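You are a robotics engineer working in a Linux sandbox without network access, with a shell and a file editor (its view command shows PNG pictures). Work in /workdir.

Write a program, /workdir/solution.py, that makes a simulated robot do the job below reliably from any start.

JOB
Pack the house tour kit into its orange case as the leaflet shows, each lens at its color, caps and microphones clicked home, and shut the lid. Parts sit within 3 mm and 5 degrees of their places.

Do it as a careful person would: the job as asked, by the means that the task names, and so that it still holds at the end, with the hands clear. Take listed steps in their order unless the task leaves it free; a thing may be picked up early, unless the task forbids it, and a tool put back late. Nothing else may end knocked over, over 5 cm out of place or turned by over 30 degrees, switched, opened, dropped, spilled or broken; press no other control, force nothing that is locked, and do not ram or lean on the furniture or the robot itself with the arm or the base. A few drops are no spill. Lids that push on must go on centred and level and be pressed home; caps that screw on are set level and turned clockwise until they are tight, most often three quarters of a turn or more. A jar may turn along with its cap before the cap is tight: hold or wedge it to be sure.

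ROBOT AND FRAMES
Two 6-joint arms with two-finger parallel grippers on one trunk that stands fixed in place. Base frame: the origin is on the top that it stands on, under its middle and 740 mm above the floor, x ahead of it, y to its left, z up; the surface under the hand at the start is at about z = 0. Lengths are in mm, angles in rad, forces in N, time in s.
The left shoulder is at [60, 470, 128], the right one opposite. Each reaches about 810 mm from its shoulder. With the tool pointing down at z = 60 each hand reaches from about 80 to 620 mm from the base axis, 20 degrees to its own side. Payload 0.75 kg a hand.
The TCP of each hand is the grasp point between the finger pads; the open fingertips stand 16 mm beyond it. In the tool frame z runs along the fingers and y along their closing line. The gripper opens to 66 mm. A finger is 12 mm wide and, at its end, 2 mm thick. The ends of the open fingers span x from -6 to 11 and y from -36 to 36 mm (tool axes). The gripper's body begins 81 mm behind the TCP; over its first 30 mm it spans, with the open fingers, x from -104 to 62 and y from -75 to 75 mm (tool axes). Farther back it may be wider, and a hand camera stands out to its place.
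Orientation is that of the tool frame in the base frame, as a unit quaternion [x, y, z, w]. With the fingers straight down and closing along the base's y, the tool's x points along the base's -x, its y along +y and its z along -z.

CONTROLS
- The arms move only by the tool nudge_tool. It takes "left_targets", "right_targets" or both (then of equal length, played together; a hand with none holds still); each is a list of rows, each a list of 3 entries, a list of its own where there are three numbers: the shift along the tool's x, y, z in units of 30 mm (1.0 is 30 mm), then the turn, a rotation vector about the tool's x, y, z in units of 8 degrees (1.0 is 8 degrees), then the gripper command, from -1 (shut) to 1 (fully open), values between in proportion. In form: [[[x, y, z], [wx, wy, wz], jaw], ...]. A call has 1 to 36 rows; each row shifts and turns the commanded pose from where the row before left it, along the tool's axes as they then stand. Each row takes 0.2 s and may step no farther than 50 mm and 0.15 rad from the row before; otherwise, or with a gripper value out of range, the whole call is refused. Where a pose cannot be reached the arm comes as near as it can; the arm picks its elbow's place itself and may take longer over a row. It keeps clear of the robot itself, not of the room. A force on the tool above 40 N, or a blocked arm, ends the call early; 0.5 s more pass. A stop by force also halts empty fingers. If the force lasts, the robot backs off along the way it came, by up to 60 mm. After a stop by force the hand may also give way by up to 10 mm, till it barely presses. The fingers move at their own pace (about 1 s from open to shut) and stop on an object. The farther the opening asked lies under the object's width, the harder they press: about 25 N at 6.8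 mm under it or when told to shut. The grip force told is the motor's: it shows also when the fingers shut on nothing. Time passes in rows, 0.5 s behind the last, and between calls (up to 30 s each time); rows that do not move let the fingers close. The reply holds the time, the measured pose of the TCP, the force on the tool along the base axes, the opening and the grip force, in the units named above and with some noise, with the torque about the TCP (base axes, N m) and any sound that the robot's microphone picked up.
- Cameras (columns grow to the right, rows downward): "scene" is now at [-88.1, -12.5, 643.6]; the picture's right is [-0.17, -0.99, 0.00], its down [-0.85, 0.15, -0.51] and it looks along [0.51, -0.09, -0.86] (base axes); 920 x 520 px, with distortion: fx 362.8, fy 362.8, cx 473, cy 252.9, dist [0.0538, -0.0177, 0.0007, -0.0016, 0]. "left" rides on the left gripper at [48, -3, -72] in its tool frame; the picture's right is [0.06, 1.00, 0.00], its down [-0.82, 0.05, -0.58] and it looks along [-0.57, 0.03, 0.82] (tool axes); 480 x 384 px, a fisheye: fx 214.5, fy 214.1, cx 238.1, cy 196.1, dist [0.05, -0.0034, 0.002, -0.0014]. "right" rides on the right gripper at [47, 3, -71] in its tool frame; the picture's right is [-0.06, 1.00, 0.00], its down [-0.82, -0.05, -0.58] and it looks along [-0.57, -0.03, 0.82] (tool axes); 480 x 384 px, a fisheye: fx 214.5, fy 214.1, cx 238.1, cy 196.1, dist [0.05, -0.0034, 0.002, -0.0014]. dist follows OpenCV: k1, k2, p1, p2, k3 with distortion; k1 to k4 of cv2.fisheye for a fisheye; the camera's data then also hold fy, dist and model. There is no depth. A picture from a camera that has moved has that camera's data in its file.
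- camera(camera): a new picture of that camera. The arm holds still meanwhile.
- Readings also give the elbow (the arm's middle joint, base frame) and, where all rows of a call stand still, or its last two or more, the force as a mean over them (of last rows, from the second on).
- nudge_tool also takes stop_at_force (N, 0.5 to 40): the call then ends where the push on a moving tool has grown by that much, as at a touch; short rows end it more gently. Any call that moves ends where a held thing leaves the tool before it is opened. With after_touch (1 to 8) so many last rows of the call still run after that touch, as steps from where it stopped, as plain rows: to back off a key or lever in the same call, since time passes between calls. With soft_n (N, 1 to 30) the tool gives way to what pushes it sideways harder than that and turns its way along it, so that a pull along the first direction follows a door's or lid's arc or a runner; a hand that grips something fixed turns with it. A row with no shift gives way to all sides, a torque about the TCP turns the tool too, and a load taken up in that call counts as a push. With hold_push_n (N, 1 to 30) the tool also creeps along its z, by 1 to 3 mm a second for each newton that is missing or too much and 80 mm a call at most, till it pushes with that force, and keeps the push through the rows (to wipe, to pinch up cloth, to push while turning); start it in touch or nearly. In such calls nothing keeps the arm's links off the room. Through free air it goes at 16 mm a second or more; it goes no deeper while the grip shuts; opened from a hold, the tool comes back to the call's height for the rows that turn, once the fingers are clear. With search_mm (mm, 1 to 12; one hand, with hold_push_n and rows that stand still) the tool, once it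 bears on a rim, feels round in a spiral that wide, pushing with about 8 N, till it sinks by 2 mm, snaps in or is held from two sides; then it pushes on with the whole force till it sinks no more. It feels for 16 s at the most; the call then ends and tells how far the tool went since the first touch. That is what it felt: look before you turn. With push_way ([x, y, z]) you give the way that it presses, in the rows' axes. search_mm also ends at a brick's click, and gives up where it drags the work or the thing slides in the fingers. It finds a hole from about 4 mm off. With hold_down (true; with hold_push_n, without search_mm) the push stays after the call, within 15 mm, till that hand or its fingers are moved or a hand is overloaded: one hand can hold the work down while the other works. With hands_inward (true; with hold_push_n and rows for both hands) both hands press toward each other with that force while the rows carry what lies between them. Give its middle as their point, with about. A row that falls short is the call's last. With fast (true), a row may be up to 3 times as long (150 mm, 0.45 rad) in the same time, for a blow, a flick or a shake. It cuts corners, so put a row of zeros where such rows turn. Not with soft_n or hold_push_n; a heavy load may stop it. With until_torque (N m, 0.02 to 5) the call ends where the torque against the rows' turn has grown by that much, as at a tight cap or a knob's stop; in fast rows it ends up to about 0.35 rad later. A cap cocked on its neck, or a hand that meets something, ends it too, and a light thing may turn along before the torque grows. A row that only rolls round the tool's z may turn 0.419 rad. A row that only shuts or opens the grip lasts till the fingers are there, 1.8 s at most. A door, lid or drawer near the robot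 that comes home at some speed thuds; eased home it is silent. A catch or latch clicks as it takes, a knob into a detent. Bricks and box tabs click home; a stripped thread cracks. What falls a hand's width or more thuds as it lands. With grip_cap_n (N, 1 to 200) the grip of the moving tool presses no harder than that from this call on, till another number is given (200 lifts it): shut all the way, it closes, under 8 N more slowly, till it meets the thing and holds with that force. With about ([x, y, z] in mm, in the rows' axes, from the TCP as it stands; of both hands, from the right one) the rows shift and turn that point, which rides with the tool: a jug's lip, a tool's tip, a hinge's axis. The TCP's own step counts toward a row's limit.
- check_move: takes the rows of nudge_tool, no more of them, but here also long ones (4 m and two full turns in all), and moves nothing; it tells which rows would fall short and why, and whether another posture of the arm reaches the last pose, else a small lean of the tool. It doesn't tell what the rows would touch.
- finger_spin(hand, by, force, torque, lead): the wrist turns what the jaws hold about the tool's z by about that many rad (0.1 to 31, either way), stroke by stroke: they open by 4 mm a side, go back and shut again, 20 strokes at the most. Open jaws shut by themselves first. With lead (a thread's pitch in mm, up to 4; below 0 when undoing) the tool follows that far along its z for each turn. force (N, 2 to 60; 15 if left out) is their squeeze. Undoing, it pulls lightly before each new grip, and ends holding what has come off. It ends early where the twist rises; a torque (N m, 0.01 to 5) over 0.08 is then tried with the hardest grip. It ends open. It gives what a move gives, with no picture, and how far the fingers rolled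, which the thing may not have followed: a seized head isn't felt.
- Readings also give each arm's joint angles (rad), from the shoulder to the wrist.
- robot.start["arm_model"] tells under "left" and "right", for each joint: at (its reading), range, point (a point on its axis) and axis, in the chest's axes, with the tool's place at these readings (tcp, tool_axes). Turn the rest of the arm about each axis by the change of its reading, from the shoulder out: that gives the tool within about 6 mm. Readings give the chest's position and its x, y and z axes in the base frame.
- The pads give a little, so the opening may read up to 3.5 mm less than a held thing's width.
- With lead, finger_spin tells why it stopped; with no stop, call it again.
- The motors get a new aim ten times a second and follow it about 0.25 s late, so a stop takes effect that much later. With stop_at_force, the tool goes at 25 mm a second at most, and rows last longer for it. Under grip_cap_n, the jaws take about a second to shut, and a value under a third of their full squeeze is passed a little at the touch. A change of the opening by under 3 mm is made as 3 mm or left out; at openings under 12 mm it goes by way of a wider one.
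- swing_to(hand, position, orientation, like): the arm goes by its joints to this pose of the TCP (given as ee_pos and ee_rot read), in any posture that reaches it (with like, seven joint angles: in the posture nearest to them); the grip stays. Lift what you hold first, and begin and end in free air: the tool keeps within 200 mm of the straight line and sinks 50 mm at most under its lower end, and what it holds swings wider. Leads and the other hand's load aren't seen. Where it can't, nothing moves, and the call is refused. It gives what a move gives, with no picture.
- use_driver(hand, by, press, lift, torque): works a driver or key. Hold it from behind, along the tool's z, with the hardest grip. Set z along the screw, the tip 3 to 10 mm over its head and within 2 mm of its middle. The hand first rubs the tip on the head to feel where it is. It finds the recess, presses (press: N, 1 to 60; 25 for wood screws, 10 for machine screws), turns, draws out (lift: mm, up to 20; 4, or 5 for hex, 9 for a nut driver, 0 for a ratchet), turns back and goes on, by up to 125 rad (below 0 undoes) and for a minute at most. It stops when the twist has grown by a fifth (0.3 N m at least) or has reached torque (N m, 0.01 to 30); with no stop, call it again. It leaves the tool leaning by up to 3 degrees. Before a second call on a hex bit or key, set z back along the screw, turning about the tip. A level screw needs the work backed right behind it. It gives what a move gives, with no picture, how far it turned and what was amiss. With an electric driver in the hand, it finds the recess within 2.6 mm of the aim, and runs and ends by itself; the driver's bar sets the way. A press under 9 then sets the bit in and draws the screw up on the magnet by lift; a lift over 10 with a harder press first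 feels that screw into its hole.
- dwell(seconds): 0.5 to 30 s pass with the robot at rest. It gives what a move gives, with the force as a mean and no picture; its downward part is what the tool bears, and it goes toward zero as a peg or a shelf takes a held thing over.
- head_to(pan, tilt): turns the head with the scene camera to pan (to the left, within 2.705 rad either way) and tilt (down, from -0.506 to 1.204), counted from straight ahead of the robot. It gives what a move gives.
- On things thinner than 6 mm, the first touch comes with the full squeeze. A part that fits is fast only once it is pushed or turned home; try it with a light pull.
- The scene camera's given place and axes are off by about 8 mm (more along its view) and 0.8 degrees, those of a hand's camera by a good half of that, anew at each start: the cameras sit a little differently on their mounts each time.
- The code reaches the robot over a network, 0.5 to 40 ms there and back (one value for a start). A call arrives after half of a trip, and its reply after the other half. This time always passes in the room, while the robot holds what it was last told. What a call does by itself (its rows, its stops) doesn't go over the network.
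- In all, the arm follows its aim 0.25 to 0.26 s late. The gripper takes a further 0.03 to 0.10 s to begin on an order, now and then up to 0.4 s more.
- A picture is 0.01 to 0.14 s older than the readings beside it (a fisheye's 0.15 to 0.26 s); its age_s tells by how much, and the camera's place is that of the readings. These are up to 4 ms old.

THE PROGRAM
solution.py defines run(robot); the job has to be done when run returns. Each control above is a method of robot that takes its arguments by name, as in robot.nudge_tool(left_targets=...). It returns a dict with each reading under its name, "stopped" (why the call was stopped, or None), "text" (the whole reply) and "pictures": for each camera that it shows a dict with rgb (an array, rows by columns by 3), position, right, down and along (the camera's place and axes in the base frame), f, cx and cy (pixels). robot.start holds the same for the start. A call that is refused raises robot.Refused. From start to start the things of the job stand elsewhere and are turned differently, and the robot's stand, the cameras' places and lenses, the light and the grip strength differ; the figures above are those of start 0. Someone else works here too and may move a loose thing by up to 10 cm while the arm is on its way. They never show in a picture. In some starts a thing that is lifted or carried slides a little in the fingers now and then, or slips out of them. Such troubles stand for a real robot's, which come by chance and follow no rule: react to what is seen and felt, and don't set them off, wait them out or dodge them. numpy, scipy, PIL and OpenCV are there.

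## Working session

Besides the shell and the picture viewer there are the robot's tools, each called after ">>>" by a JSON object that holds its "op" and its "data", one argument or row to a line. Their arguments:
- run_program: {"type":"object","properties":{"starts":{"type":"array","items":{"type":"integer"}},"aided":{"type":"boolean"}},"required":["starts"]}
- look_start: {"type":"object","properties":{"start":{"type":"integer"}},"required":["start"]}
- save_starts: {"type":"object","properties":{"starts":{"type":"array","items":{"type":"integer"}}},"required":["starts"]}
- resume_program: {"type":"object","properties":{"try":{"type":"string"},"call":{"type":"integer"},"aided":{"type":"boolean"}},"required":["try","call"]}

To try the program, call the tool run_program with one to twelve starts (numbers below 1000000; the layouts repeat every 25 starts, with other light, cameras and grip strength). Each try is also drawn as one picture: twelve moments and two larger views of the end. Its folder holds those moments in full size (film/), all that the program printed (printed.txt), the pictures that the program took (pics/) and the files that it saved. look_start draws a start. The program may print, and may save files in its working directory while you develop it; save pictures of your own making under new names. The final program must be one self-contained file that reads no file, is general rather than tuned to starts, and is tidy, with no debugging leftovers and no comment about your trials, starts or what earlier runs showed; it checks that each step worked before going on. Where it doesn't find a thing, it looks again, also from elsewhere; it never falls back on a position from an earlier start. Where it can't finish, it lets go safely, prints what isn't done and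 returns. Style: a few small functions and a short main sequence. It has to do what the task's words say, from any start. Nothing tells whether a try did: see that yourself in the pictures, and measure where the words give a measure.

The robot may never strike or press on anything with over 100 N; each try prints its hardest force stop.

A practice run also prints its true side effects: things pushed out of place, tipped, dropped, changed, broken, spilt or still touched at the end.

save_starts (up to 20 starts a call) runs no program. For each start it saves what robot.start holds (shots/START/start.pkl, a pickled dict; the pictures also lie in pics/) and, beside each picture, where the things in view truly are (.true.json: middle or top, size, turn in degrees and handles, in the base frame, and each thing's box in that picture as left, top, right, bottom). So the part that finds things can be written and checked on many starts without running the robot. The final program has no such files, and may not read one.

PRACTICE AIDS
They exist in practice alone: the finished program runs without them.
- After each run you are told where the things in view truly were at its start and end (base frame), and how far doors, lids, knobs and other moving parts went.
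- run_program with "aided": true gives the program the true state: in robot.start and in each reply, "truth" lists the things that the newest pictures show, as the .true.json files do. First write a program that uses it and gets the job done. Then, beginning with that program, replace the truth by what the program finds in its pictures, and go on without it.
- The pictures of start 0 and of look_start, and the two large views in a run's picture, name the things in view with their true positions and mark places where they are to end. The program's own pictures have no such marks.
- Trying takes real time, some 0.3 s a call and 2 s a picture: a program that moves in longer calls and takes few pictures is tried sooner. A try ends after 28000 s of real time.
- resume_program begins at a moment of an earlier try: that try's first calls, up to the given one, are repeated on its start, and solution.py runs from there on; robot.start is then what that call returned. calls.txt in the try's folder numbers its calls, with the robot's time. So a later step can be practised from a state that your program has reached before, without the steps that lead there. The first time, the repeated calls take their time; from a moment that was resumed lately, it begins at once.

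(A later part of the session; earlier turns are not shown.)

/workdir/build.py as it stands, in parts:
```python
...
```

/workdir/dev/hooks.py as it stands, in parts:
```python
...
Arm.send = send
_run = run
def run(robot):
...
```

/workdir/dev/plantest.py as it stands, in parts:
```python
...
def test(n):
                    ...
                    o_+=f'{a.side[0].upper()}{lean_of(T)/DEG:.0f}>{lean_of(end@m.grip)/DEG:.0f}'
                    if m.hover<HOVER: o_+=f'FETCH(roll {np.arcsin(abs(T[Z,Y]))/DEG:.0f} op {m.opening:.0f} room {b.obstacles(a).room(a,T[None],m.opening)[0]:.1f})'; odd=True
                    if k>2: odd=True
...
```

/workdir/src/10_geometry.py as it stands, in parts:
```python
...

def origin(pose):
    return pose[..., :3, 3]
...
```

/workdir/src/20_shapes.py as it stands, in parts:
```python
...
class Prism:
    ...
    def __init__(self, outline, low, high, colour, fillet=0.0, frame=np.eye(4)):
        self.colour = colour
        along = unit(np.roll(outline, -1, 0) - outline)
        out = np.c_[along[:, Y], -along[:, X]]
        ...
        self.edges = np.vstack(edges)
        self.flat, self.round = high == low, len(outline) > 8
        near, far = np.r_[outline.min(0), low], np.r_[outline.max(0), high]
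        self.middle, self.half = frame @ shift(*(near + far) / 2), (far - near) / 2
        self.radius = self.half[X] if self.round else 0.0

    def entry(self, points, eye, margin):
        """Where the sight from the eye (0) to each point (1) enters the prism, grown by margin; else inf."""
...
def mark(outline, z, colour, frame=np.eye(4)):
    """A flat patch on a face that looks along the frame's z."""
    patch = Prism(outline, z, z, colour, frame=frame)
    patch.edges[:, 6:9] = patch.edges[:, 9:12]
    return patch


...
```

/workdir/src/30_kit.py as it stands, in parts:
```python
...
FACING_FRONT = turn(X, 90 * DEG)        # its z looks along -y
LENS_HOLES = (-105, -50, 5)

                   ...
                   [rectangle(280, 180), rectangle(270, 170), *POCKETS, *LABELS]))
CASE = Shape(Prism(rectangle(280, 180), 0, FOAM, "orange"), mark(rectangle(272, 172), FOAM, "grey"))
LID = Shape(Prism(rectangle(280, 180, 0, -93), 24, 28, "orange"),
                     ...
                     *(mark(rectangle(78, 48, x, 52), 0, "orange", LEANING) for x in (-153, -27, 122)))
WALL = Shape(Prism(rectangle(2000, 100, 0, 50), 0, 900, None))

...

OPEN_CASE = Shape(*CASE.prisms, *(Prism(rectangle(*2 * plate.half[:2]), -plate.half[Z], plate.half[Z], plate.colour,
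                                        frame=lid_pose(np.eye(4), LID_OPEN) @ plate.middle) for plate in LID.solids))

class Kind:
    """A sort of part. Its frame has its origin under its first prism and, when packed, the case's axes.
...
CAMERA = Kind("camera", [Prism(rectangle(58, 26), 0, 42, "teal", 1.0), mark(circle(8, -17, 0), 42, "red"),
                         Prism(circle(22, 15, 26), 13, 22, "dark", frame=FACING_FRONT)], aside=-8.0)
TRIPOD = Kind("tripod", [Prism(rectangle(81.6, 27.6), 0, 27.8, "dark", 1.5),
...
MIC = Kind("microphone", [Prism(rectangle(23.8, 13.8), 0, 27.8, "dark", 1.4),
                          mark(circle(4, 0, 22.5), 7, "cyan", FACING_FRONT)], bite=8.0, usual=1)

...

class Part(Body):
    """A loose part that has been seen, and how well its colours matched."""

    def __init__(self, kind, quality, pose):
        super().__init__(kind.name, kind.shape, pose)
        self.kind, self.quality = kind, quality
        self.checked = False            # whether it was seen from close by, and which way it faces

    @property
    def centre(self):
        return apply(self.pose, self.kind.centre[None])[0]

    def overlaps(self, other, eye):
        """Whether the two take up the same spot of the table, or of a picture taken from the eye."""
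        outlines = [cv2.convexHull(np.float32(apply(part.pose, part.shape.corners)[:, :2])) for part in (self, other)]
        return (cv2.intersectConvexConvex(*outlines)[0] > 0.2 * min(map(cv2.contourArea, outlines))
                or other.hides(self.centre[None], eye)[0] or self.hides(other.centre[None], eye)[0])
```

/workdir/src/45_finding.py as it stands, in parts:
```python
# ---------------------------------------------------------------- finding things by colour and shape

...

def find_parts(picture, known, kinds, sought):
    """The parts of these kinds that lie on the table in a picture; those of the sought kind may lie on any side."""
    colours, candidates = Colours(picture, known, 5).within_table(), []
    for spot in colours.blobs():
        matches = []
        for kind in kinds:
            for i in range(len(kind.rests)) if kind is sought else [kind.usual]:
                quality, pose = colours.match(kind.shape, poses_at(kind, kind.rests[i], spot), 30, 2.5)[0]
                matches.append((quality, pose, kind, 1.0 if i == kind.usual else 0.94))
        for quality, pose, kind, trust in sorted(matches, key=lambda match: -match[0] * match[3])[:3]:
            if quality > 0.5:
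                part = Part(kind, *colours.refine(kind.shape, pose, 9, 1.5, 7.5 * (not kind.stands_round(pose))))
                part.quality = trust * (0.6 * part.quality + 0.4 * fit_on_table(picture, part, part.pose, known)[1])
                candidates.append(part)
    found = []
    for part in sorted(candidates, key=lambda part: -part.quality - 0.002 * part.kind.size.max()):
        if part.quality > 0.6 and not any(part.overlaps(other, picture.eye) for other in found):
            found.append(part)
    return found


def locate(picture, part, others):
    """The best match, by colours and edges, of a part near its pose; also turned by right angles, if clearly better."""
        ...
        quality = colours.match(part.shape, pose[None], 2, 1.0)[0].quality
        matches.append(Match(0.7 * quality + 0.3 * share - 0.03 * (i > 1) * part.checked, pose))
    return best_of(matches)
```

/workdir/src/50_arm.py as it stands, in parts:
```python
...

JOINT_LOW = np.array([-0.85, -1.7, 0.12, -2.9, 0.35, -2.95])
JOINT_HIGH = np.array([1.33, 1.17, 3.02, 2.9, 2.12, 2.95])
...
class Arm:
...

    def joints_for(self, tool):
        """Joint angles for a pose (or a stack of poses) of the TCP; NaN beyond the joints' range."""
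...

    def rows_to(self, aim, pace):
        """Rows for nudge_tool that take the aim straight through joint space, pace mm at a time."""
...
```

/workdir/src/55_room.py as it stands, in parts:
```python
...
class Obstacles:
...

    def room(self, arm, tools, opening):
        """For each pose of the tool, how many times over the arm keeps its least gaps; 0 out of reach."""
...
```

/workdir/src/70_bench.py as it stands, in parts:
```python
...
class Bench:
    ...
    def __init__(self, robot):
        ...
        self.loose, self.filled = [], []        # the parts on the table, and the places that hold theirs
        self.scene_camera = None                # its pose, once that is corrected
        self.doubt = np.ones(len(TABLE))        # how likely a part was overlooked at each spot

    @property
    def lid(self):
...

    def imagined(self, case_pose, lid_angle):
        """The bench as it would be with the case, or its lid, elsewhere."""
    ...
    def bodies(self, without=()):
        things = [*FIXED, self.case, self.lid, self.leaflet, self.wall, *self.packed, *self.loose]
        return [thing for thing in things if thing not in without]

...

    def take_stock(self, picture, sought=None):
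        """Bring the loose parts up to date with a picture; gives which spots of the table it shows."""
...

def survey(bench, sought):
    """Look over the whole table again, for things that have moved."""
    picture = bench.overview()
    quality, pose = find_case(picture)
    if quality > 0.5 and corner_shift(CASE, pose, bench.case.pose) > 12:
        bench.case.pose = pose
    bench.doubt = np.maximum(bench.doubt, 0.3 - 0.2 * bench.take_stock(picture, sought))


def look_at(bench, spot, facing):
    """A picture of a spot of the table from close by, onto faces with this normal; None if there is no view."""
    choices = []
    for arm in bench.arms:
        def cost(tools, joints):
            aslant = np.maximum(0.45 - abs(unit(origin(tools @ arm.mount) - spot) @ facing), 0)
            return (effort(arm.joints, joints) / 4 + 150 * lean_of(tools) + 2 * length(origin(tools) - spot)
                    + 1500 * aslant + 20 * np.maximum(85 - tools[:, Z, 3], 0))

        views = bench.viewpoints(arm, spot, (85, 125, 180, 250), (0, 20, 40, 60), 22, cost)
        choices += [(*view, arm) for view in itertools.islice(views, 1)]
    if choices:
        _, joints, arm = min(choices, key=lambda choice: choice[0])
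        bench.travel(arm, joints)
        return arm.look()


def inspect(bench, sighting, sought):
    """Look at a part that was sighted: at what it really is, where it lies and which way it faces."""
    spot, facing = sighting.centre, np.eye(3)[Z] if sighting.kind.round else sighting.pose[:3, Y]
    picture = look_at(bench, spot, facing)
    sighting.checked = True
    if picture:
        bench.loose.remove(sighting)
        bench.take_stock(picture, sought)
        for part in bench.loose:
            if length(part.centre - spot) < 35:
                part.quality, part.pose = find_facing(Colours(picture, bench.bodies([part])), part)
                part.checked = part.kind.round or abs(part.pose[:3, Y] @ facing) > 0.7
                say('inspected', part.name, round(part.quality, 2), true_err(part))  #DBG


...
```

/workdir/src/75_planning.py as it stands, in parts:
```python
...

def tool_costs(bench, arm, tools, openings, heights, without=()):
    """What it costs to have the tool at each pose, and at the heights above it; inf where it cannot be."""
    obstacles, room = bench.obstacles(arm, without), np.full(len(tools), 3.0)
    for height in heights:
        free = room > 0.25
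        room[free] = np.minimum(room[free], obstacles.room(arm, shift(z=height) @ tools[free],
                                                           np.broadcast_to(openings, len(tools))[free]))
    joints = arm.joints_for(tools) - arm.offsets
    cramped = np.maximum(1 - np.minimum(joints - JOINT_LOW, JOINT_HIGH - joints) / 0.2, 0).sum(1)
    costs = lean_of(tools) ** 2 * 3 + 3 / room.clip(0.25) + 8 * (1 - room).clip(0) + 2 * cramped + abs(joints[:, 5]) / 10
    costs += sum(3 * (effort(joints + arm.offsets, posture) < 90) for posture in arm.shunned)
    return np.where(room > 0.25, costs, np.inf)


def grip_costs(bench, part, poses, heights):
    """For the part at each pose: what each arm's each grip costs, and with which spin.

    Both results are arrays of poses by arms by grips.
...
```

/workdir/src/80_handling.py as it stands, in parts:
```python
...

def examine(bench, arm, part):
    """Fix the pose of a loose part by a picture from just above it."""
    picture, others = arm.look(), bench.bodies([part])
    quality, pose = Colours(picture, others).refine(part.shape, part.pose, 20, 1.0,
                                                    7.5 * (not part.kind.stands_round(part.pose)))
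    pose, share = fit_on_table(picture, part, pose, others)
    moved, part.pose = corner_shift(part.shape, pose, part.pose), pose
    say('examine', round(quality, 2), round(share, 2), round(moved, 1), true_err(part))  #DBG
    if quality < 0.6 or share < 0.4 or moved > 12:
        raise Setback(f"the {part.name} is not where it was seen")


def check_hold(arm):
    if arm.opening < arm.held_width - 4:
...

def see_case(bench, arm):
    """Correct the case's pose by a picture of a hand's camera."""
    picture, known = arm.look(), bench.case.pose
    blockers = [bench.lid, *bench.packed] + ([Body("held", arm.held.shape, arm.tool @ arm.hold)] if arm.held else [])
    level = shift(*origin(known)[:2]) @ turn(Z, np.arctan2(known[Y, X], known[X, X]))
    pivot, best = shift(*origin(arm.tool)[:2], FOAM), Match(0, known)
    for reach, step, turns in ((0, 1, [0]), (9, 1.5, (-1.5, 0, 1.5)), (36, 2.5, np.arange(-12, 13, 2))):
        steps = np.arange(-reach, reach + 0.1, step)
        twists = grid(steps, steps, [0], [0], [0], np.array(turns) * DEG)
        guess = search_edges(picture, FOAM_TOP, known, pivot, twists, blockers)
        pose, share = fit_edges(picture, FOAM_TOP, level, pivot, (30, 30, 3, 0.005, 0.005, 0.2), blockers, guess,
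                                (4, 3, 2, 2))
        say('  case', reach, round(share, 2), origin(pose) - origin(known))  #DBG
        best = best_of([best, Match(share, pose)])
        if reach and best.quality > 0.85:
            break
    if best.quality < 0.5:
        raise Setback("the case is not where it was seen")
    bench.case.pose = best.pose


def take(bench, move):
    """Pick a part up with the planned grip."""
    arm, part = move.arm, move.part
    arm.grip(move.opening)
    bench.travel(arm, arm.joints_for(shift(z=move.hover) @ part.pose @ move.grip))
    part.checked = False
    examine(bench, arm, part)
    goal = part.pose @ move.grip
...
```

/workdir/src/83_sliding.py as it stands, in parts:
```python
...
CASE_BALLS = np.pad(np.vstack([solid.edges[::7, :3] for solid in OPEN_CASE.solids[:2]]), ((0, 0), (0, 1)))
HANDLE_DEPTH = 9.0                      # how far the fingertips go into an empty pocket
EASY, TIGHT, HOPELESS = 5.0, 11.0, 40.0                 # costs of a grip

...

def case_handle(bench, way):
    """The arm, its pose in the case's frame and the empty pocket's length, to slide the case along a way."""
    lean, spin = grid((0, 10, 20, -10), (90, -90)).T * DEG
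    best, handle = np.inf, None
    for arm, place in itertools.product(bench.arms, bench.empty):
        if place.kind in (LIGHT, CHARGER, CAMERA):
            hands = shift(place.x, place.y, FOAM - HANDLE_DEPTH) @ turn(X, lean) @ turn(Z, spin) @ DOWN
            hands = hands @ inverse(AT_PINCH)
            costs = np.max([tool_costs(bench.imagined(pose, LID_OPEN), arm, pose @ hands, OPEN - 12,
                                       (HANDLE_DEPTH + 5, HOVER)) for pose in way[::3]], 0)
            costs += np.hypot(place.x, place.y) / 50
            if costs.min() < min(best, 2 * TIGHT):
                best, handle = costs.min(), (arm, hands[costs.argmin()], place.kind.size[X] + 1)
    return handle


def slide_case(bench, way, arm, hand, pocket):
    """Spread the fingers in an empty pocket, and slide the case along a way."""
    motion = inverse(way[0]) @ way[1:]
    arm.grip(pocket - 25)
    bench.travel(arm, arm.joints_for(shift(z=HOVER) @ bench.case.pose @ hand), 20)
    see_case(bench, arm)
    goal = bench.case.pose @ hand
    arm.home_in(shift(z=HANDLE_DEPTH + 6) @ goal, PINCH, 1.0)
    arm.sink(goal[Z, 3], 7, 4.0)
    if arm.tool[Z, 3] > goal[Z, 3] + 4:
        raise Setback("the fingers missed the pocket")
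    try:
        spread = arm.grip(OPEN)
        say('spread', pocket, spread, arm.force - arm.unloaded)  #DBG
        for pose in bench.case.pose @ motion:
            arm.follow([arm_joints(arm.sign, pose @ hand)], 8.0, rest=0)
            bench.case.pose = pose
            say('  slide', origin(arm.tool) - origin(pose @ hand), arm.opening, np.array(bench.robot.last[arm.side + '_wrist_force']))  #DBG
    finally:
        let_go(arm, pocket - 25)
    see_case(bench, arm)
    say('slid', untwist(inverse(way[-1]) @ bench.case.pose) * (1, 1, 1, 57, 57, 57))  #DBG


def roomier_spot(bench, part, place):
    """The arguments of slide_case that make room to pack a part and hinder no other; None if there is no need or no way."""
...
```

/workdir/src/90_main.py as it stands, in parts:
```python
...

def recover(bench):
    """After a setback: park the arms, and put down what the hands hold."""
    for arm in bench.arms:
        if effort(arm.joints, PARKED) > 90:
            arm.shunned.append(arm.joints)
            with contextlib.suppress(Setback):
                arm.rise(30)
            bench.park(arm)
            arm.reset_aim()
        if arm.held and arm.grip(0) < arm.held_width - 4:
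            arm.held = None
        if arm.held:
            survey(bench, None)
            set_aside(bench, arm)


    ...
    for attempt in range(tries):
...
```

View /workdir/v/a.png

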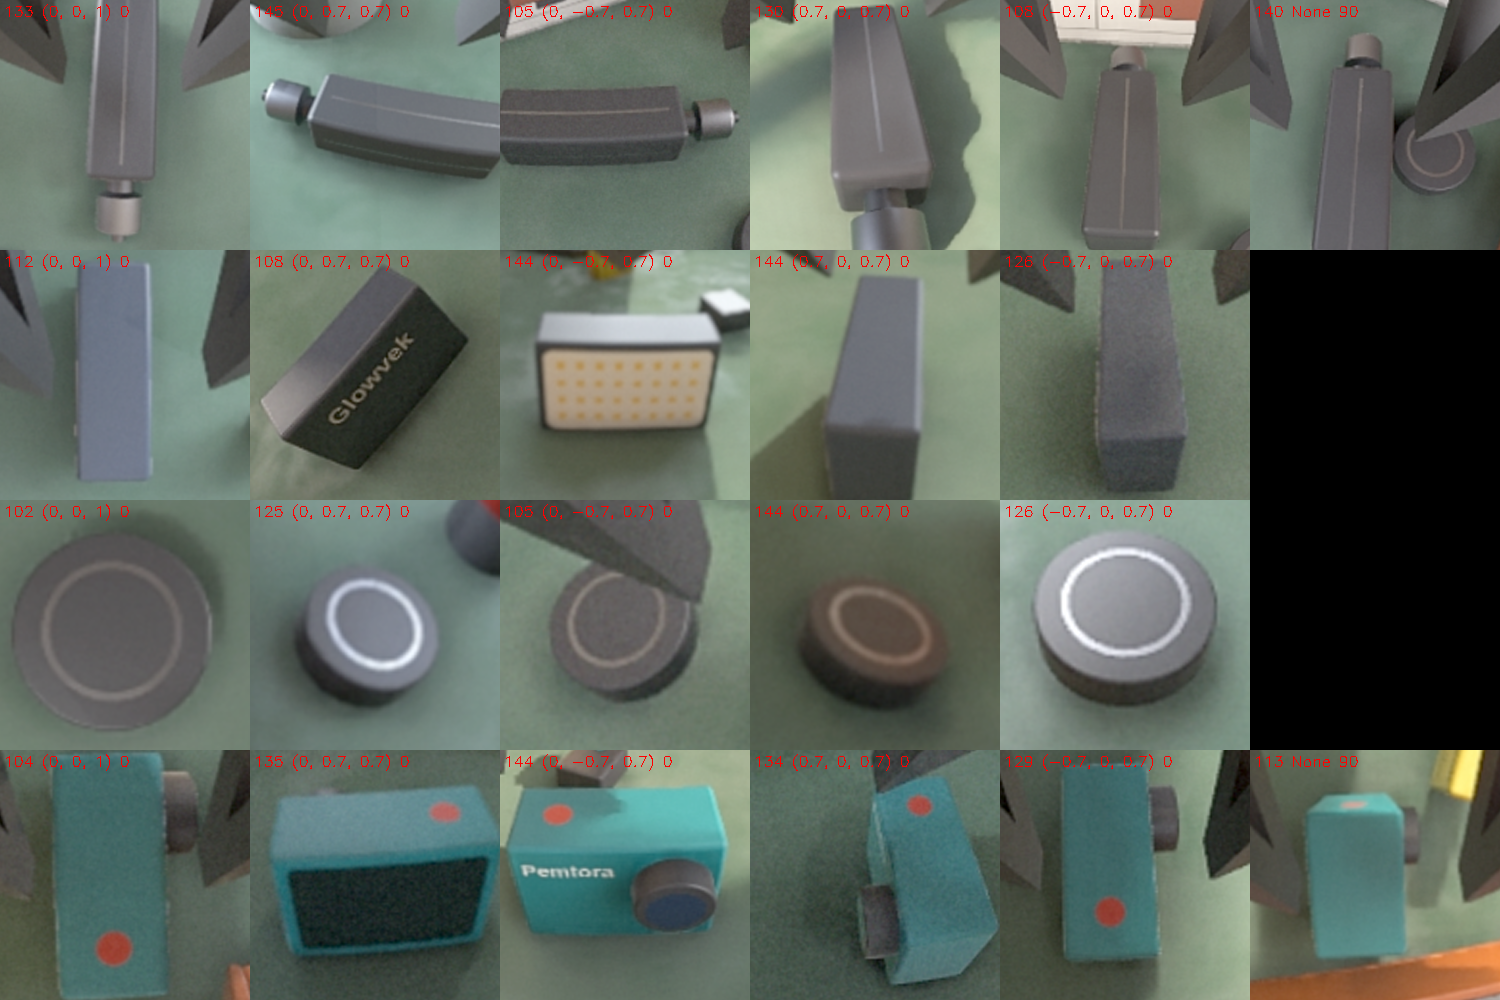

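```bash
cd /workdir
cat > /tmp/e2.py <<'EOF'
exec(open('/workdir/dev/ed.py').read())
# shapes
sub('20','''        self.colour = colour
''','''        self.colour, self.measures, self.frame = colour, (outline, low, high, colour, fillet), frame
''')
sub('20','''        self.flat, self.round = high == low, len(outline) > 8
''','''        self.flat, self.round = high == low, len(outline) > 8
        if self.flat:
            self.edges[:, 6:9] = up
''')
sub('20','''    def entry(self''','''    def placed(self, pose):
        return Prism(*self.measures, pose @ self.frame)

    def entry(self''')
sub('20','''    patch = Prism(outline, z, z, colour, frame=frame)
    patch.edges[:, 6:9] = patch.edges[:, 9:12]
    return patch
''','''    return Prism(outline, z, z, colour, frame=frame)
''')
# kit
cut('30','OPEN_CASE = ','class Kind','''OPEN_CASE = Shape(*CASE.prisms, *(plate.placed(lid_pose(np.eye(4), LID_OPEN)) for plate in LID.prisms))


''')
sub('30','''LENS_HOLES = (-105''','''FACING_BACK = turn(Z, 180 * DEG) @ FACING_FRONT
LENS_HOLES = (-105''')
sub('30','''WALL = Shape''','''LEAFLET_STAND = Shape(Prism(rectangle(424, 188, 0, 98), 0, 10, None), Prism(rectangle(424, 110, 0, 115), 0, 110, None))
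WALL = Shape''')
sub('30','''                         Prism(circle(22, 15, 26), 13, 22, "dark", frame=FACING_FRONT)], aside=-8.0)''','''                         Prism(circle(22, 15, 26), 13, 22, "dark", frame=FACING_FRONT),
                         mark(rectangle(51, 34, 0, 21), 13, "dark", FACING_BACK)], aside=-8.0)''')
sub('30','''                          mark(circle(4, 0, 22.5), 7, "cyan", FACING_FRONT)], bite=8.0, usual=1)''','''                          *(mark(circle(4, 0, 22.5), 7, "cyan", face) for face in (FACING_FRONT, FACING_BACK))],
           2, bite=8.0, usual=1)''')
cut('30','class Part(Body)',None,'''class Part(Body):
    """A loose part, how well it matched a picture and from where that was taken."""

    def __init__(self, kind, quality, pose, eye=None):
        super().__init__(kind.name, kind.shape, pose)
        self.kind, self.quality, self.eye = kind, quality, eye
        self.checked = False            # whether it was seen from close by, and which way it faces

    @property
    def centre(self):
        return apply(self.pose, self.kind.centre[None])[0]

    @property
    def vague(self):
        return self.quality < 0.76 and not self.checked

    def overlaps(self, other):
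        """Whether another part takes up the same spot of the table, or of the picture that showed this one."""
        outlines = [cv2.convexHull(np.float32(apply(part.pose, part.shape.corners)[:, :2])) for part in (self, other)]
        return (cv2.intersectConvexConvex(*outlines)[0] > 0.2 * min(map(cv2.contourArea, outlines))
                or other.hides(self.centre[None], self.eye)[0] or self.hides(other.centre[None], self.eye)[0])
''')
sub('10','''def origin(pose):''','''def level(pose):
    """The nearest pose that stands upright on the table."""
    return shift(*pose[:2, 3]) @ turn(Z, np.arctan2(pose[Y, X], pose[X, X]))


def origin(pose):''')
# finding
cut('45','def find_parts','def locate','''def find_parts(picture, known, kinds, sought):
    """What may lie on the table in a picture: parts of these kinds, those of the sought kind on any side."""
    colours, parts = Colours(picture, known, 5).within_table(), []
    for spot in colours.blobs():
        matches = []
        for kind in kinds:
            for i in range(len(kind.rests)) if kind is sought else [kind.usual]:
                quality, pose = colours.match(kind.shape, poses_at(kind, kind.rests[i], spot), 30, 2.5)[0]
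                matches.append((quality, pose, kind, 1.0 if i == kind.usual else 0.94))
        for quality, pose, kind, trust in sorted(matches, key=lambda match: -match[0] * match[3])[:3]:
            if quality > 0.5:
                turning = 7.5 * (not kind.stands_round(pose))
                part = Part(kind, *colours.refine(kind.shape, pose, 9, 1.5, turning), picture.eye)
                part.quality = trust * (0.6 * part.quality + 0.4 * fit_on_table(picture, part, part.pose, known)[1])
                parts.append(part)
    return [part for part in parts if part.quality > 0.6]


''')
# arm
sub('50','JOINT_LOW = np.array([-0.85, -1.7, 0.12,','JOINT_LOW = np.array([-0.85, -1.7, 0.45,')
cut('50','    def joints_for','    def rows_to','''    def slack(self, joints):
        """How far each joint is from the ends of its range."""
        return np.minimum(joints - self.offsets - JOINT_LOW, JOINT_HIGH - joints + self.offsets)

    def joints_for(self, tool):
        """Joint angles for a pose (or a stack of poses) of the TCP; NaN beyond the joints' range."""
        joints = arm_joints(self.sign, tool)
        return np.where((self.slack(joints) > 0).all(-1, keepdims=True), joints, np.nan)

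''')
cut('55','    def room(self','MAST = ','''    def room(self, arm, joints, openings):
        """For each posture, how many times over the arm keeps its least gaps; 0 out of reach."""
        reached, room = ~np.isnan(joints).any(1), np.zeros(len(joints))
        if reached.any():
            room[reached] = (self.arm_gaps(arm, joints[reached], openings[reached]) / LEAST_GAPS).min(1).clip(0, 3)
        return room


''')
cut('75','def tool_costs','def grip_costs','''def tool_costs(bench, arm, tools, openings, heights, without=()):
    """What it costs to have the tool at these heights above each pose; inf where it cannot be."""
    obstacles, openings = bench.obstacles(arm, without), np.broadcast_to(openings, len(tools))
    joints, room = arm.joints_for(tools), np.full(len(tools), 3.0)
    slack = arm.slack(joints).clip(None, 0.2)
    for height in heights:
        free = room > 0.25
        raised = arm.joints_for(shift(z=height) @ tools[free])
        room[free] = np.minimum(room[free], obstacles.room(arm, raised, openings[free]))
        slack[free] = np.minimum(slack[free], arm.slack(raised))
    costs = lean_of(tools) ** 2 * 3 + 3 / room.clip(0.25) + 8 * (1 - room).clip(0) + abs(joints[:, 5]) / 10
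    costs += (10 * (0.2 - slack) + 200 * (0.05 - slack).clip(0)).sum(1)
    costs += sum(3 * (effort(joints, posture) < 90) for posture in arm.shunned)
    return np.where((room > 0.25) & ~np.isnan(costs), costs, np.inf)


''')
# sliding
cut('83','HANDLE_DEPTH','EASY, TIGHT','''# Where the case is pinched, and how wide it is there: by the light, or else by the foam in front of its pocket.
BY_LIGHT, BY_FOAM = (shift(22, 8, 42), 22.0), (shift(5, -17, FOAM - 12), 28.0)
''')
cut('83','def case_handle','def roomier_spot','''def case_handle(bench, way):
    """The arm, its pose in the case's frame and the width it pinches to slide the case along a way; or None."""
    spot, width = BY_LIGHT if any(place.kind is LIGHT for place in bench.filled) else BY_FOAM
    lean, spin = grid(range(-45, 46, 15), (0, 180)).T * DEG
    hands = spot @ turn(Y, lean) @ turn(Z, spin) @ DOWN @ inverse(AT_PINCH)
    heights = (FOAM + 8 - spot[Z, 3], HOVER)
    costs = np.max([[tool_costs(bench.imagined(pose, LID_OPEN), arm, pose @ hands, width + 10, heights)
                     for arm in bench.arms] for pose in way[::3]], 0)
    if costs.min() < 2 * TIGHT:
        which, best = np.unravel_index(costs.argmin(), costs.shape)
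        return bench.arms[which], hands[best], width


def slide_case(bench, way, arm, hand, width):
    """Pinch the case, and slide it along a way."""
    motion = inverse(way[0]) @ np.vstack([way[1:], way[-1:], way[-1:]])
    arm.grip(width + 10)
    bench.travel(arm, arm.joints_for(shift(z=HOVER) @ bench.case.pose @ hand), 20)
    see_case(bench, arm)
    goal = bench.case.pose @ hand
    arm.home_in(shift(z=18) @ goal, PINCH, 1.0)
    arm.sink(goal[Z, 3], 7, 4.0)
    sag = arm.sag.copy()
    try:
        if arm.tool[Z, 3] > goal[Z, 3] + 4 or not width - 6 < arm.grip(0) < width + 3:
            raise Setback("the grip missed the case")
        for pose in bench.case.pose @ motion:
            arm.follow([arm_joints(arm.sign, pose @ hand)], 8.0, rest=0)
            say('  slide', origin(arm.tool) - origin(pose @ hand), arm.opening, np.array(bench.robot.last[arm.side + '_wrist_force']))  #DBG
    finally:
        arm.sag = sag
        arm.follow([arm.joints])
        bench.case.pose = level(arm.tool @ inverse(hand))
        let_go(arm, width + 10)
    see_case(bench, arm)
    say('slid', untwist(inverse(way[-1]) @ bench.case.pose) * (1, 1, 1, 57, 57, 57))  #DBG


''')
EOF
python3 /tmp/e2.py; sed -i "s/room {b.obstacles(a).room(a,T\[None\],m.opening)\[0\]:.1f}/room {b.obstacles(a).room(a,a.joints_for(T[None]),np.array([m.opening]))[0]:.1f}/" dev/plantest.py; python3 build.py hooks
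```

```text
2035 lines
```

```bash
cd /workdir && cat > /tmp/e3.py <<'EOF'
exec(open('/workdir/dev/ed.py').read())
sub('70','''        self.doubt = np.ones(len(TABLE))        # how likely a part was overlooked at each spot
''','''        self.doubt = np.ones(len(TABLE))        # how likely a part was overlooked at each spot
        self.letdowns, self.eyes = [], []       # since the last grip: sightings that led nowhere, and viewpoints
''')
sub('70','''    def imagined(''','''    @property
    def filled_foam(self):
        """The shape of the foam with the parts in it; their edges count for less than the foam's."""
        parts = [prism.placed(seat_of(place)) for place in self.filled for prism in place.kind.shape.prisms]
        for prism in parts:
            prism.edges[:, 3:6] *= 0.5
        return Shape(*FOAM_TOP.prisms, FOAM_BLOCK, *parts)

    def imagined(''')
sub('30','''CASE = Shape(Prism(rectangle(280, 180), 0''','''FOAM_BLOCK = Prism(rectangle(280, 180), 0, FOAM, None)
FOAM_BLOCK.edges = FOAM_BLOCK.edges[:0]             # it only hides what is sunk in it
CASE = Shape(Prism(rectangle(280, 180), 0''')
sub('70','''        things = [*FIXED, self.case, self.lid, self.leaflet, self.wall, *self.packed, *self.loose]
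''','''        stand = Body("stand", LEAFLET_STAND, self.leaflet.pose)
        things = [*FIXED, self.case, self.lid, self.leaflet, stand, self.wall, *self.packed, *self.loose]
''')
cut('70','    def take_stock','# ------------------------------------------','''    def merit(self, part):
        """The quality of a sighting, less something for each time that one like it led nowhere."""
        return part.quality - 0.15 * sum(other.kind is part.kind and length(other.centre - part.centre) < 25
                                         for other in self.letdowns)

    def take_stock(self, picture, sought=None, doubted=None):
        """Bring the loose parts up to date with a picture; gives which spots of the table it shows.

        Vague sightings, and the doubted one, yield to what matches better.
        """
        fixtures = self.bodies(self.loose)
        colours, around = Colours(picture, fixtures), grid((-3, 0, 3), (-3, 0, 3), [0])[None]
        self.loose = [part for part in self.loose if colours.bare(part.centre + around)[0].mean() < 0.7]
        for part in self.loose:
            if not part.checked and part is not doubted and length(part.centre - picture.eye) < 320:
                quality, pose = colours.refine(part.shape, part.pose, 20, 1.5, 0)
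                part.pose = pose if quality > 0.8 else part.pose
        rivals = [part for part in self.loose if part.vague or part is doubted]
        self.loose = [part for part in self.loose if part not in rivals]
        missing, solid = collections.Counter(place.kind for place in self.empty), Obstacles(fixtures)
        rivals += [part for part in find_parts(picture, self.bodies(), list(missing), sought)
                   if solid.distances(part.centre[None]).min() > part.kind.size.min() / 2 - 4]
        missing.subtract(part.kind for part in self.loose)
        known = len(self.loose)  #DBG
        for part in sorted(rivals, key=lambda part: -self.merit(part) - 0.002 * part.kind.size.max()):
            if (missing[part.kind] > 0 or not part.vague) and not any(map(part.overlaps, self.loose)):
                self.loose.append(part)
                missing[part.kind] -= 1
        say('stock', known, [(p.name, round(float(p.quality), 2), true_err(p)) for p in self.loose[known:]])  #DBG
        return colours.sample(TABLE[None])[1][0] > 0.5


''')
cut('70','def survey',None,'''def survey(bench, sought):
    """Look over the whole table again, for things that have moved."""
    picture = bench.overview()
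    quality, pose = find_case(picture)
    say('survey', quality, untwist(inverse(bench.case.pose) @ pose) * (1, 1, 1, 57, 57, 57))  #DBG
    if bench.lid_angle and quality > 0.5 and corner_shift(CASE, pose, bench.case.pose) > 12:
        bench.case.pose = pose
    bench.doubt = np.maximum(bench.doubt, 0.3 - 0.2 * bench.take_stock(picture, sought))


def look_at(bench, spot, facing):
    """A picture of a spot from close by and from a fresh side, onto faces with this normal; None without a view."""
    choices = []
    for arm in bench.arms:
        def cost(tools, joints):
            eyes = origin(tools @ arm.mount)
            aslant = np.maximum(0.45 - abs(unit(eyes - spot) @ facing), 0)
            return (effort(arm.joints, joints) / 4 + 150 * lean_of(tools) + 2 * length(origin(tools) - spot)
                    + 1500 * aslant + 20 * np.maximum(85 - tools[:, Z, 3], 0)
                    + sum(300 * (length(eyes - eye) < 80) for eye in bench.eyes))

        views = bench.viewpoints(arm, spot, (85, 125, 180, 250), (0, 20, 40, 60), 22, cost)
        choices += [(*view, arm) for view in itertools.islice(views, 1)]
    if choices:
        _, joints, arm = min(choices, key=lambda choice: choice[0])
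        bench.eyes.append(origin(arm_frames(arm.sign, joints)[2] @ arm.mount))
        arm.grip(OPEN)
        bench.travel(arm, joints)
        return arm.look()


def inspect(bench, sighting, sought):
    """Look at a part that was sighted: at what it really is, where it lies and which way it faces."""
    spot, facing = sighting.centre, np.eye(3)[Z] if sighting.kind.round else sighting.pose[:3, Y]
    before, picture = copy.copy(sighting), look_at(bench, spot, facing)
    if picture:
        sighting.quality, sighting.pose = locate(picture, sighting, bench.bodies([sighting]))
        bench.take_stock(picture, sought, sighting)
        for part in [part for part in bench.loose if not part.checked and length(part.centre - spot) < 35]:
            if part is not sighting:
                part.quality, part.pose = locate(picture, part, bench.bodies([part]))
            part.checked = part.kind.round or abs(part.pose[:3, Y] @ facing) > 0.7
            say('inspected', part.name, round(part.quality, 2), true_err(part))  #DBG
            if part.quality < 0.55:
                bench.loose.remove(part)
    else:
        say('no view of', sighting.name, spot)  #DBG
        sighting.checked = True
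    if not picture or not any(part.kind is before.kind and length(part.centre - spot) < 35 for part in bench.loose):
        bench.letdowns.append(before)


def least_known(bench):
    """The spot of the table where a part is most likely to have been overlooked, and whether that is likely."""
    doubt = bench.doubt * (Obstacles(bench.bodies()).distances(TABLE).min(0) > 10)
    doubt = (length(TABLE[:, None] - TABLE) < 70) @ doubt * (doubt > 0)
    return TABLE[doubt.argmax()], doubt.max() > 2.5


def search(bench, spot, sought):
    bench.doubt[length(TABLE - spot) < 35] = 0
    picture = look_at(bench, spot, np.eye(3)[Z])
    say('search', spot, bool(picture))  #DBG
    if picture:
        bench.doubt[bench.take_stock(picture, sought) & (length(TABLE - spot) < 150)] = 0


def find(bench, kind):
    """A loose part of a kind, seen from close by; looks again, and from elsewhere, until one is found."""
    surveyed = False
    for _ in range(50):
        part = max((part for part in bench.loose if part.kind is kind), default=None,
                   key=lambda part: bench.merit(part) + 0.2 * part.checked)
        spot, likely = least_known(bench)
        unchecked = [part for part in bench.loose if not part.checked]
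        if part and (bench.merit(part) > 0.55 or (surveyed and not likely)):
            if part.checked:
                return part
            inspect(bench, part, kind)
        elif not surveyed:
            survey(bench, kind)
            surveyed = True
        elif unchecked and not likely:
            inspect(bench, min(unchecked, key=lambda part: part.quality), kind)
        else:
            search(bench, spot, kind)
    raise Failure(f"no {kind.name} is to be found")
''')
sub('45','0.03 * (i > 1)','0.05 * (i > 1)')
cut('80','def examine','def check_hold','''def examine(bench, arm, part):
    """Fix the pose of a loose part by a picture from just above it."""
    quality, pose = locate(arm.look(), part, bench.bodies([part]))
    moved, part.checked = corner_shift(part.shape, pose, part.pose), False
    if quality > 0.52:
        part.pose = pose
    say('examine', round(quality, 2), round(moved, 1), true_err(part))  #DBG
    if part.pose is not pose or moved > 12:
        raise Setback(f"the {part.name} is not where it was seen")


''')
cut('80','def see_case','def take(','''def see_case(bench, arm):
    """Correct the case's pose by a picture of a hand's camera."""
    picture, known, foam = arm.look(), bench.case.pose, bench.filled_foam
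    blockers = [bench.lid] + ([Body("held", arm.held.shape, arm.tool @ arm.hold)] if arm.held else [])
    pivot, best = shift(*origin(arm.tool)[:2], FOAM), Match(0, known)
    for reach, step, turns in ((0, 1, [0]), (9, 1.5, (-1.5, 0, 1.5)), (36, 2.5, np.arange(-12, 13, 2))):
        steps = np.arange(-reach, reach + 0.1, step)
        twists = grid(steps, steps, [0], [0], [0], np.array(turns) * DEG)
        guess = search_edges(picture, foam, known, pivot, twists, blockers)
        pose, share = fit_edges(picture, foam, level(known), pivot, (30, 30, 3, 0.005, 0.005, 0.2), blockers, guess,
                                (4, 3, 2, 2))
        say('  case', reach, round(share, 2), origin(pose) - origin(known))  #DBG
        best = best_of([best, Match(share, pose)])
        if reach and best.quality > 0.8:
            break
    if best.quality < 0.5:
        raise Setback("the case is not where it was seen")
    bench.case.pose = best.pose


''')
sub('80','''    part.checked = False
    examine(''','''    examine(''')
EOF
python3 /tmp/e3.py; python3 build.py hooks; cat > dev/t10.py <<'EOF'
# see_case: new against old on logged pictures
__name__='x'
exec(open('/workdir/dev/f1.py').read())
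def job(run):
    out=[]; L=[l for l in load(run) if l['kind']=='pic']
    for l,nx in zip(L,L[1:]):
        if l['tag']!='see_case' or len(l['state']['filled'])<2 or l['n']%2: continue
        b=bench_at(l); a=arm_of(l); a.held=l['held'] and Part(KN[l['held']],1,None); a.hold=l['hold']; S=[]
        globals()['say']=lambda *x: S.append(x[2])
        try: see_case(b,a)
        except Setback: pass
        p=np.r_[origin(a.tool)[:2],FOAM][None]; old=nx['state']['case']; d=apply(b.case.pose@inverse(old),p)[0]-p[0]
        out.append((run,l['n'],len(b.filled),max(S),*d.round(1),round(wrap(yaw(b.case.pose)-yaw(old)),1)))
    return out
import multiprocessing; cv2.setNumThreads(1); sys.modules['x']=sys.modules['__main__']
with multiprocessing.Pool(2) as P: O=sum(P.map(job,[os.path.basename(r) for r in sorted(glob.glob('/workdir/runs/025*'))],1),[])
for k in range(2,14): A=np.array([o[3:] for o in O if o[2]==k]); print(k,len(A),'share',np.percentile(A[:,0],[0,10,50]),'xy',np.percentile(length(A[:,1:3]),[50,90]),'z',np.median(A[:,3]))
for o in O:
    if o[3]<.62 or np.hypot(o[4],o[5])>1: print(*o)
EOF
OMP_NUM_THREADS=1 python3 dev/t10.py
```

```text
2075 lines
2 9 share [0.72 0.8  0.87] xy [0. 0.] z 0.0
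3 14 share [0.78 0.81 0.87] xy [0. 0.] z 0.0
4 17 share [0.22 0.76 0.84] xy [ 0.  16.3] z 0.0
5 14 share [0.31 0.69 0.88] xy [ 0. 34.] z 0.0
6 8 share [0.83 0.83 0.86] xy [0.  0.1] z 0.0
7 16 share [0.72 0.74 0.85] xy [ 0.1  33.37] z 0.0
8 18 share [0.71 0.74 0.85] xy [0.   0.11] z 0.0
9 14 share [0.78 0.82 0.89] xy [0.1  0.18] z -0.05
10 15 share [0.36 0.76 0.83] xy [ 0.1  32.05] z 0.0
11 17 share [0.65 0.75 0.82] xy [0.1 0.3] z -0.1
12 20 share [0.06 0.17 0.82] xy [0.12 2.25] z -0.05
13 8 share [0.74 0.75 0.77] xy [0.1  0.43] z -0.25
025_start126 582 10 0.78 -50.7 -44.6 -0.0 -30.0
025_start126 628 10 0.36 -32.3 -33.2 -1.2 10.0
025_start126 630 10 0.83 3.9 -9.9 -0.0 -0.0
025_start126 780 12 0.06 0.0 0.0 0.0 0.0
025_start126 932 12 0.17 7.0 -18.8 0.0 -2.1
025_start126 962 12 0.16 -4.3 19.2 0.0 -0.1
025_start133 342 4 0.22 -55.0 -13.8 0.3 18.1
025_start139 676 13 0.74 0.2 1.1 -0.2 -0.1
025_start140 276 4 0.84 -2.7 -7.6 -0.0 -23.3
025_start142 214 4 0.76 -24.6 -14.7 0.1 -15.0
025_start144 326 5 0.77 -53.8 34.1 -0.0 -30.0
025_start144 368 5 0.31 39.2 -28.6 -0.9 15.5
025_start144 460 7 0.77 -59.5 30.0 0.1 -15.0
025_start144 508 7 0.8 -102.3 138.3 0.4 45.0
```

```bash
cd /workdir && cat > /tmp/e4.py <<'EOF'
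exec(open('/workdir/dev/ed.py').read())
cut('90','def recover','def persist','''def recover(bench):
    """After a setback: park the arms, look over the table, and put down what the hands hold."""
    for arm in bench.arms:
        if arm.held and arm.grip(0) < arm.held_width - 4:
            bench.lost, arm.held = Part(arm.held.kind, 0, arm.tool @ arm.hold), None
        if effort(arm.joints, PARKED) > 90:
            arm.shunned.append(arm.joints)
            with contextlib.suppress(Setback):
                arm.rise(30)
            bench.park(arm)
            arm.reset_aim()
    if bench.scene_camera is not None:
        survey(bench, bench.lost and bench.lost.kind)
    for arm in bench.arms:
        if arm.held:
            set_aside(bench, arm)


''')
sub('90','tries=6','tries=8')
sub('90','''        part = find(bench, place.kind)
''','''        part = find(bench, place.kind)
        bench.letdowns.append(copy.copy(part))
''')
sub('90','''        take(bench, move)
''','''        take(bench, move)
        bench.letdowns, bench.eyes = [], []
''')
sub('70','''        self.scene_camera = None ''','''        self.lost = None                        # a part that got away, at its last known pose
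        self.scene_camera = None ''')
EOF
python3 /tmp/e4.py; cat > dev/x9.py <<'EOF'
def drop(bench, place, rng, on_case):
    part = find(bench, place.kind); move = next_move(bench, part, place); take(bench, move); arm = move.arm; bench.eyes = []; bench.letdowns = []
    base = shift(*-origin(arm.tool @ arm.hold)) @ arm.tool; base = shift(*-apply(base @ arm.hold, part.kind.centre[None])[0]) @ base
    n = 400
    if on_case: spots = apply(bench.case.pose, np.c_[rng.uniform(-120, 120, n), rng.uniform(-75, 65, n), rng.uniform(95, 135, n)])
    else: spots = np.c_[free_spots(bench, part, 1)[rng.integers(0, 2, n)], rng.uniform(60, 130, n)]
    lean = rng.choice([0, 0, 20, 45]) if on_case else rng.choice([30, 60])
    tools = shift(*spots.T) @ turn(Z, rng.uniform(0, 6.3, n)) @ turn(X, rng.uniform(.7, 1, n) * lean * DEG) @ turn(Z, rng.uniform(0, 6.3, n)) @ base
    ok = np.flatnonzero(tool_costs(bench, arm, tools, OPEN, (-15, 0, 20)) < 9)
    if not len(ok): raise Setback('nowhere to drop')
    bench.travel(arm, arm.joints_for(tools[ok[0]])); arm.held = None; arm.grip(OPEN); arm.rise(20); p = bench.overview()
    T = [t for t in bench.robot.truth if TKINDS.get(t['name']) is part.kind and not any(length(np.array(t['centre']) - b.centre) < 20 for b in bench.loose)]
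    t = min(T, key=lambda t: length((np.array(t['centre']) - spots[ok[0]])[:2])) if T else dict(centre=spots[ok[0]] * (1, 1, 0) + (0, 0, 50), foot_top_z=(0, 80), tilt=None)
    c = np.array(t['centre'], float); say('DROPPED', part.name, on_case, lean, 'moved', round(length((c - spots[ok[0]])[:2])), apply(inverse(bench.case.pose), c[None])[0], t['foot_top_z'], t['tilt'])
    LOG.append(dict(kind='drop', n=bench.robot.n, name=part.name, on_case=on_case, at=spots[ok[0]], truth=t, pose=tools[ok[0]] @ arm.hold))
    try:
        for k in range(2):
            spot = np.r_[c[:2] + rng.uniform(-25, 25, 2) * on_case * (k == 0), max(c[2], 12)]
            look_at(bench, spot, np.eye(3)[Z])
    finally:
        FIXED.append(Body('clutter', Shape(Prism(circle(length(part.kind.shape.high - part.kind.shape.low)), 0, t['foot_top_z'][1], None)), shift(*c[:2])))
def _run(robot):
    bench = Bench(robot); persist(bench, get_ready, tries=3); rng = np.random.default_rng(int(abs(bench.case.pose[0, 3]) * 1000))
    order = list(rng.permutation([0, 1, 2, 3, 5, 6, 7, 11])); packs = order[:2]
    drops = [i for i in [order[2], order[3], 8, 12, 4, 9, 2 if 2 in order[4:] else order[4]]]; rng.shuffle(drops)
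    for i in packs:
        with contextlib.suppress(Failure): persist(bench, pack, PLACES[i], tries=2)
    for k, i in enumerate(drops):
        with contextlib.suppress(Failure): persist(bench, drop, PLACES[i], rng, k % 3 != 1 if i in (2, 3, 4, 8, 9) else k != 3, tries=1)
        if any(a.held for a in bench.arms):
            with contextlib.suppress(Setback): recover(bench)
    withdraw(bench)
EOF
sed -i 's/^_run = run$/_run = run/' dev/hooks.py; python3 build.py hooks x9; OMP_NUM_THREADS=1 python3 dev/plantest.py 'range(25)'
```

```text
2114 lines
0  mic[  93 -351]:h40R30>30FETCH(roll 0 op 38 room 0.7)R45>45R45>45  29 s
1  cha[591 -97]:SLIDE(-75,-25,30 l22 h40>3,3)R30>30  31 s
2   28 s
3  cap[282 172]:SLIDE(50,-0,-15 l22 h14>3,2)L0>0 lid 50 113 s
5   20 s
4  cam[ 382 -106]:SLIDE(-25,0,15 r28 h13>3,3)R15>15 red[ 20 106]:SLIDE(75,25,15 l22 h16>5,2)L45>45L15>15 mic[  74 -339]:h40R40>40FETCH(roll 0 op 52 room 0.6)R45>45R0>0  112 s
6   14 s
7   16 s
9  cam[ 559 -132]:SLIDE(-25,-25,0 r28 h40>3,3)R15>15R0>0  26 s
8  bat[ 499 -125]:SLIDE(25,-75,30 r22 h40>4,2)R30>30R15>15  34 s
11   18 s
10  cam[514 -19]:SLIDE(-50,-100,0 r28 h40>4,3)R30>30R0>0 lid 10 33 s
12   21 s
13   17 s
14  lig[ 620 -100]:R45>45(NOWAY)R0>0 mic[ 182 -428]:h13R45>45R30>60  25 s
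15  bat[ 524 -104]:SLIDE(-25,-50,30 r22 h40>2,1)R15>15  32 s
16   20 s
18   18 s
17  bat[ 545 -153]:SLIDE(-25,0,15 r22 h40>2,1)R15>15  25 s
20  bat[504  55]:SLIDE(150,0,-15 r22 h40>2,1)L15>15  32 s
21   18 s
19  blu[115 285]:SLIDE(75,-50,45 l22 h40>2,2)L15>15  83 s
23   22 s
24  cap[334 152]:SLIDE(0,-75,-15 r22 h12>3,3)L15>15  69 s
22  cap[206  98]:SLIDE(25,-100,0 r22 h12>4,2)L30>30R30>30 cap[302 122]:L0>0FETCH(roll 0 op 51 room 3.0)L0>0FETCH(roll 0 op 51 room 3.0)L0>0FETCH(roll 0 op 51 room 3.0)L0>0FETCH(roll 0 op 51 room 3.0)L0>0FETCH(roll 0 op 51 room 3.0)FAIL loops cap[227 257]:L0>0FETCH(roll 0 op 51 room 3.0)L0>0FETCH(roll 0 op 51 room 3.0)L0>0FETCH(roll 0 op 51 room 3.0)L0>0FETCH(roll 0 op 51 room 3.0)L0>0FETCH(roll 0 op 51 room 3.0)FAIL loops mic[ 106 -349]:h12R15>15R45>45R0>0  152 s
```

```bash
cd /workdir && cat dev/topview.py | head -20; python3 dev/topview.py 3 22 14 10; cat > /tmp/p1.py <<'EOF'
exec(open('/workdir/dev/all.py').read())
for n in (3,22):
    b=bench_of(n); print(n,origin(b.case.pose),yaw(b.case.pose))
    for i,pl in enumerate(PLACES):
        b.filled=PLACES[:i]; p=Part(pl.kind,1,None); c,sp=placing_costs(b,p,pl); c=c+pl.kind.awkwardness
        s=''
        for a in (0,1):
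            g=c[0,a].argmin(); T=b.case.pose@seat_of(pl,4)@pl.kind.spins[sp[0,a,g]]@pl.kind.grips[g]; s+=f' | {c[0,a].min():.1f} lean {lean_of(T)/DEG:.0f} {b.arms[a].slack(b.arms[a].joints_for(T))}'
        if c.min()>5: print(pl.kind.name,s)
EOF
python3 /tmp/p1.py
```

```text
exec(open('/workdir/dev/all.py').read())
def topview(b,s=0.42):
    im=np.zeros((int(900*s),int(1300*s),3),np.uint8)+40
    for body in b.bodies():
        for so in body.shape.solids:
            P=apply(body.pose,so.corners); Q=np.c_[650-P[:,1],760-P[:,0]]*s
            col=COL.get(so.colour,(150,150,150))
            cv2.polylines(im,[cv2.convexHull(np.int32(Q))],True,tuple(int(c) for c in col) if so.colour!='dark' else (200,200,200),1,cv2.LINE_AA)
    return im
if __name__=='__main__':
    ims=[]
    for n in map(int,sys.argv[1:]):
        im=topview(bench_of(n)); cv2.putText(im,str(n),(5,20),0,.7,(255,255,255)); ims.append(im)
    show(ims,3)
3 [393.  11.   0.] -10.0
22 [235. -56.   0.] 10.0
```

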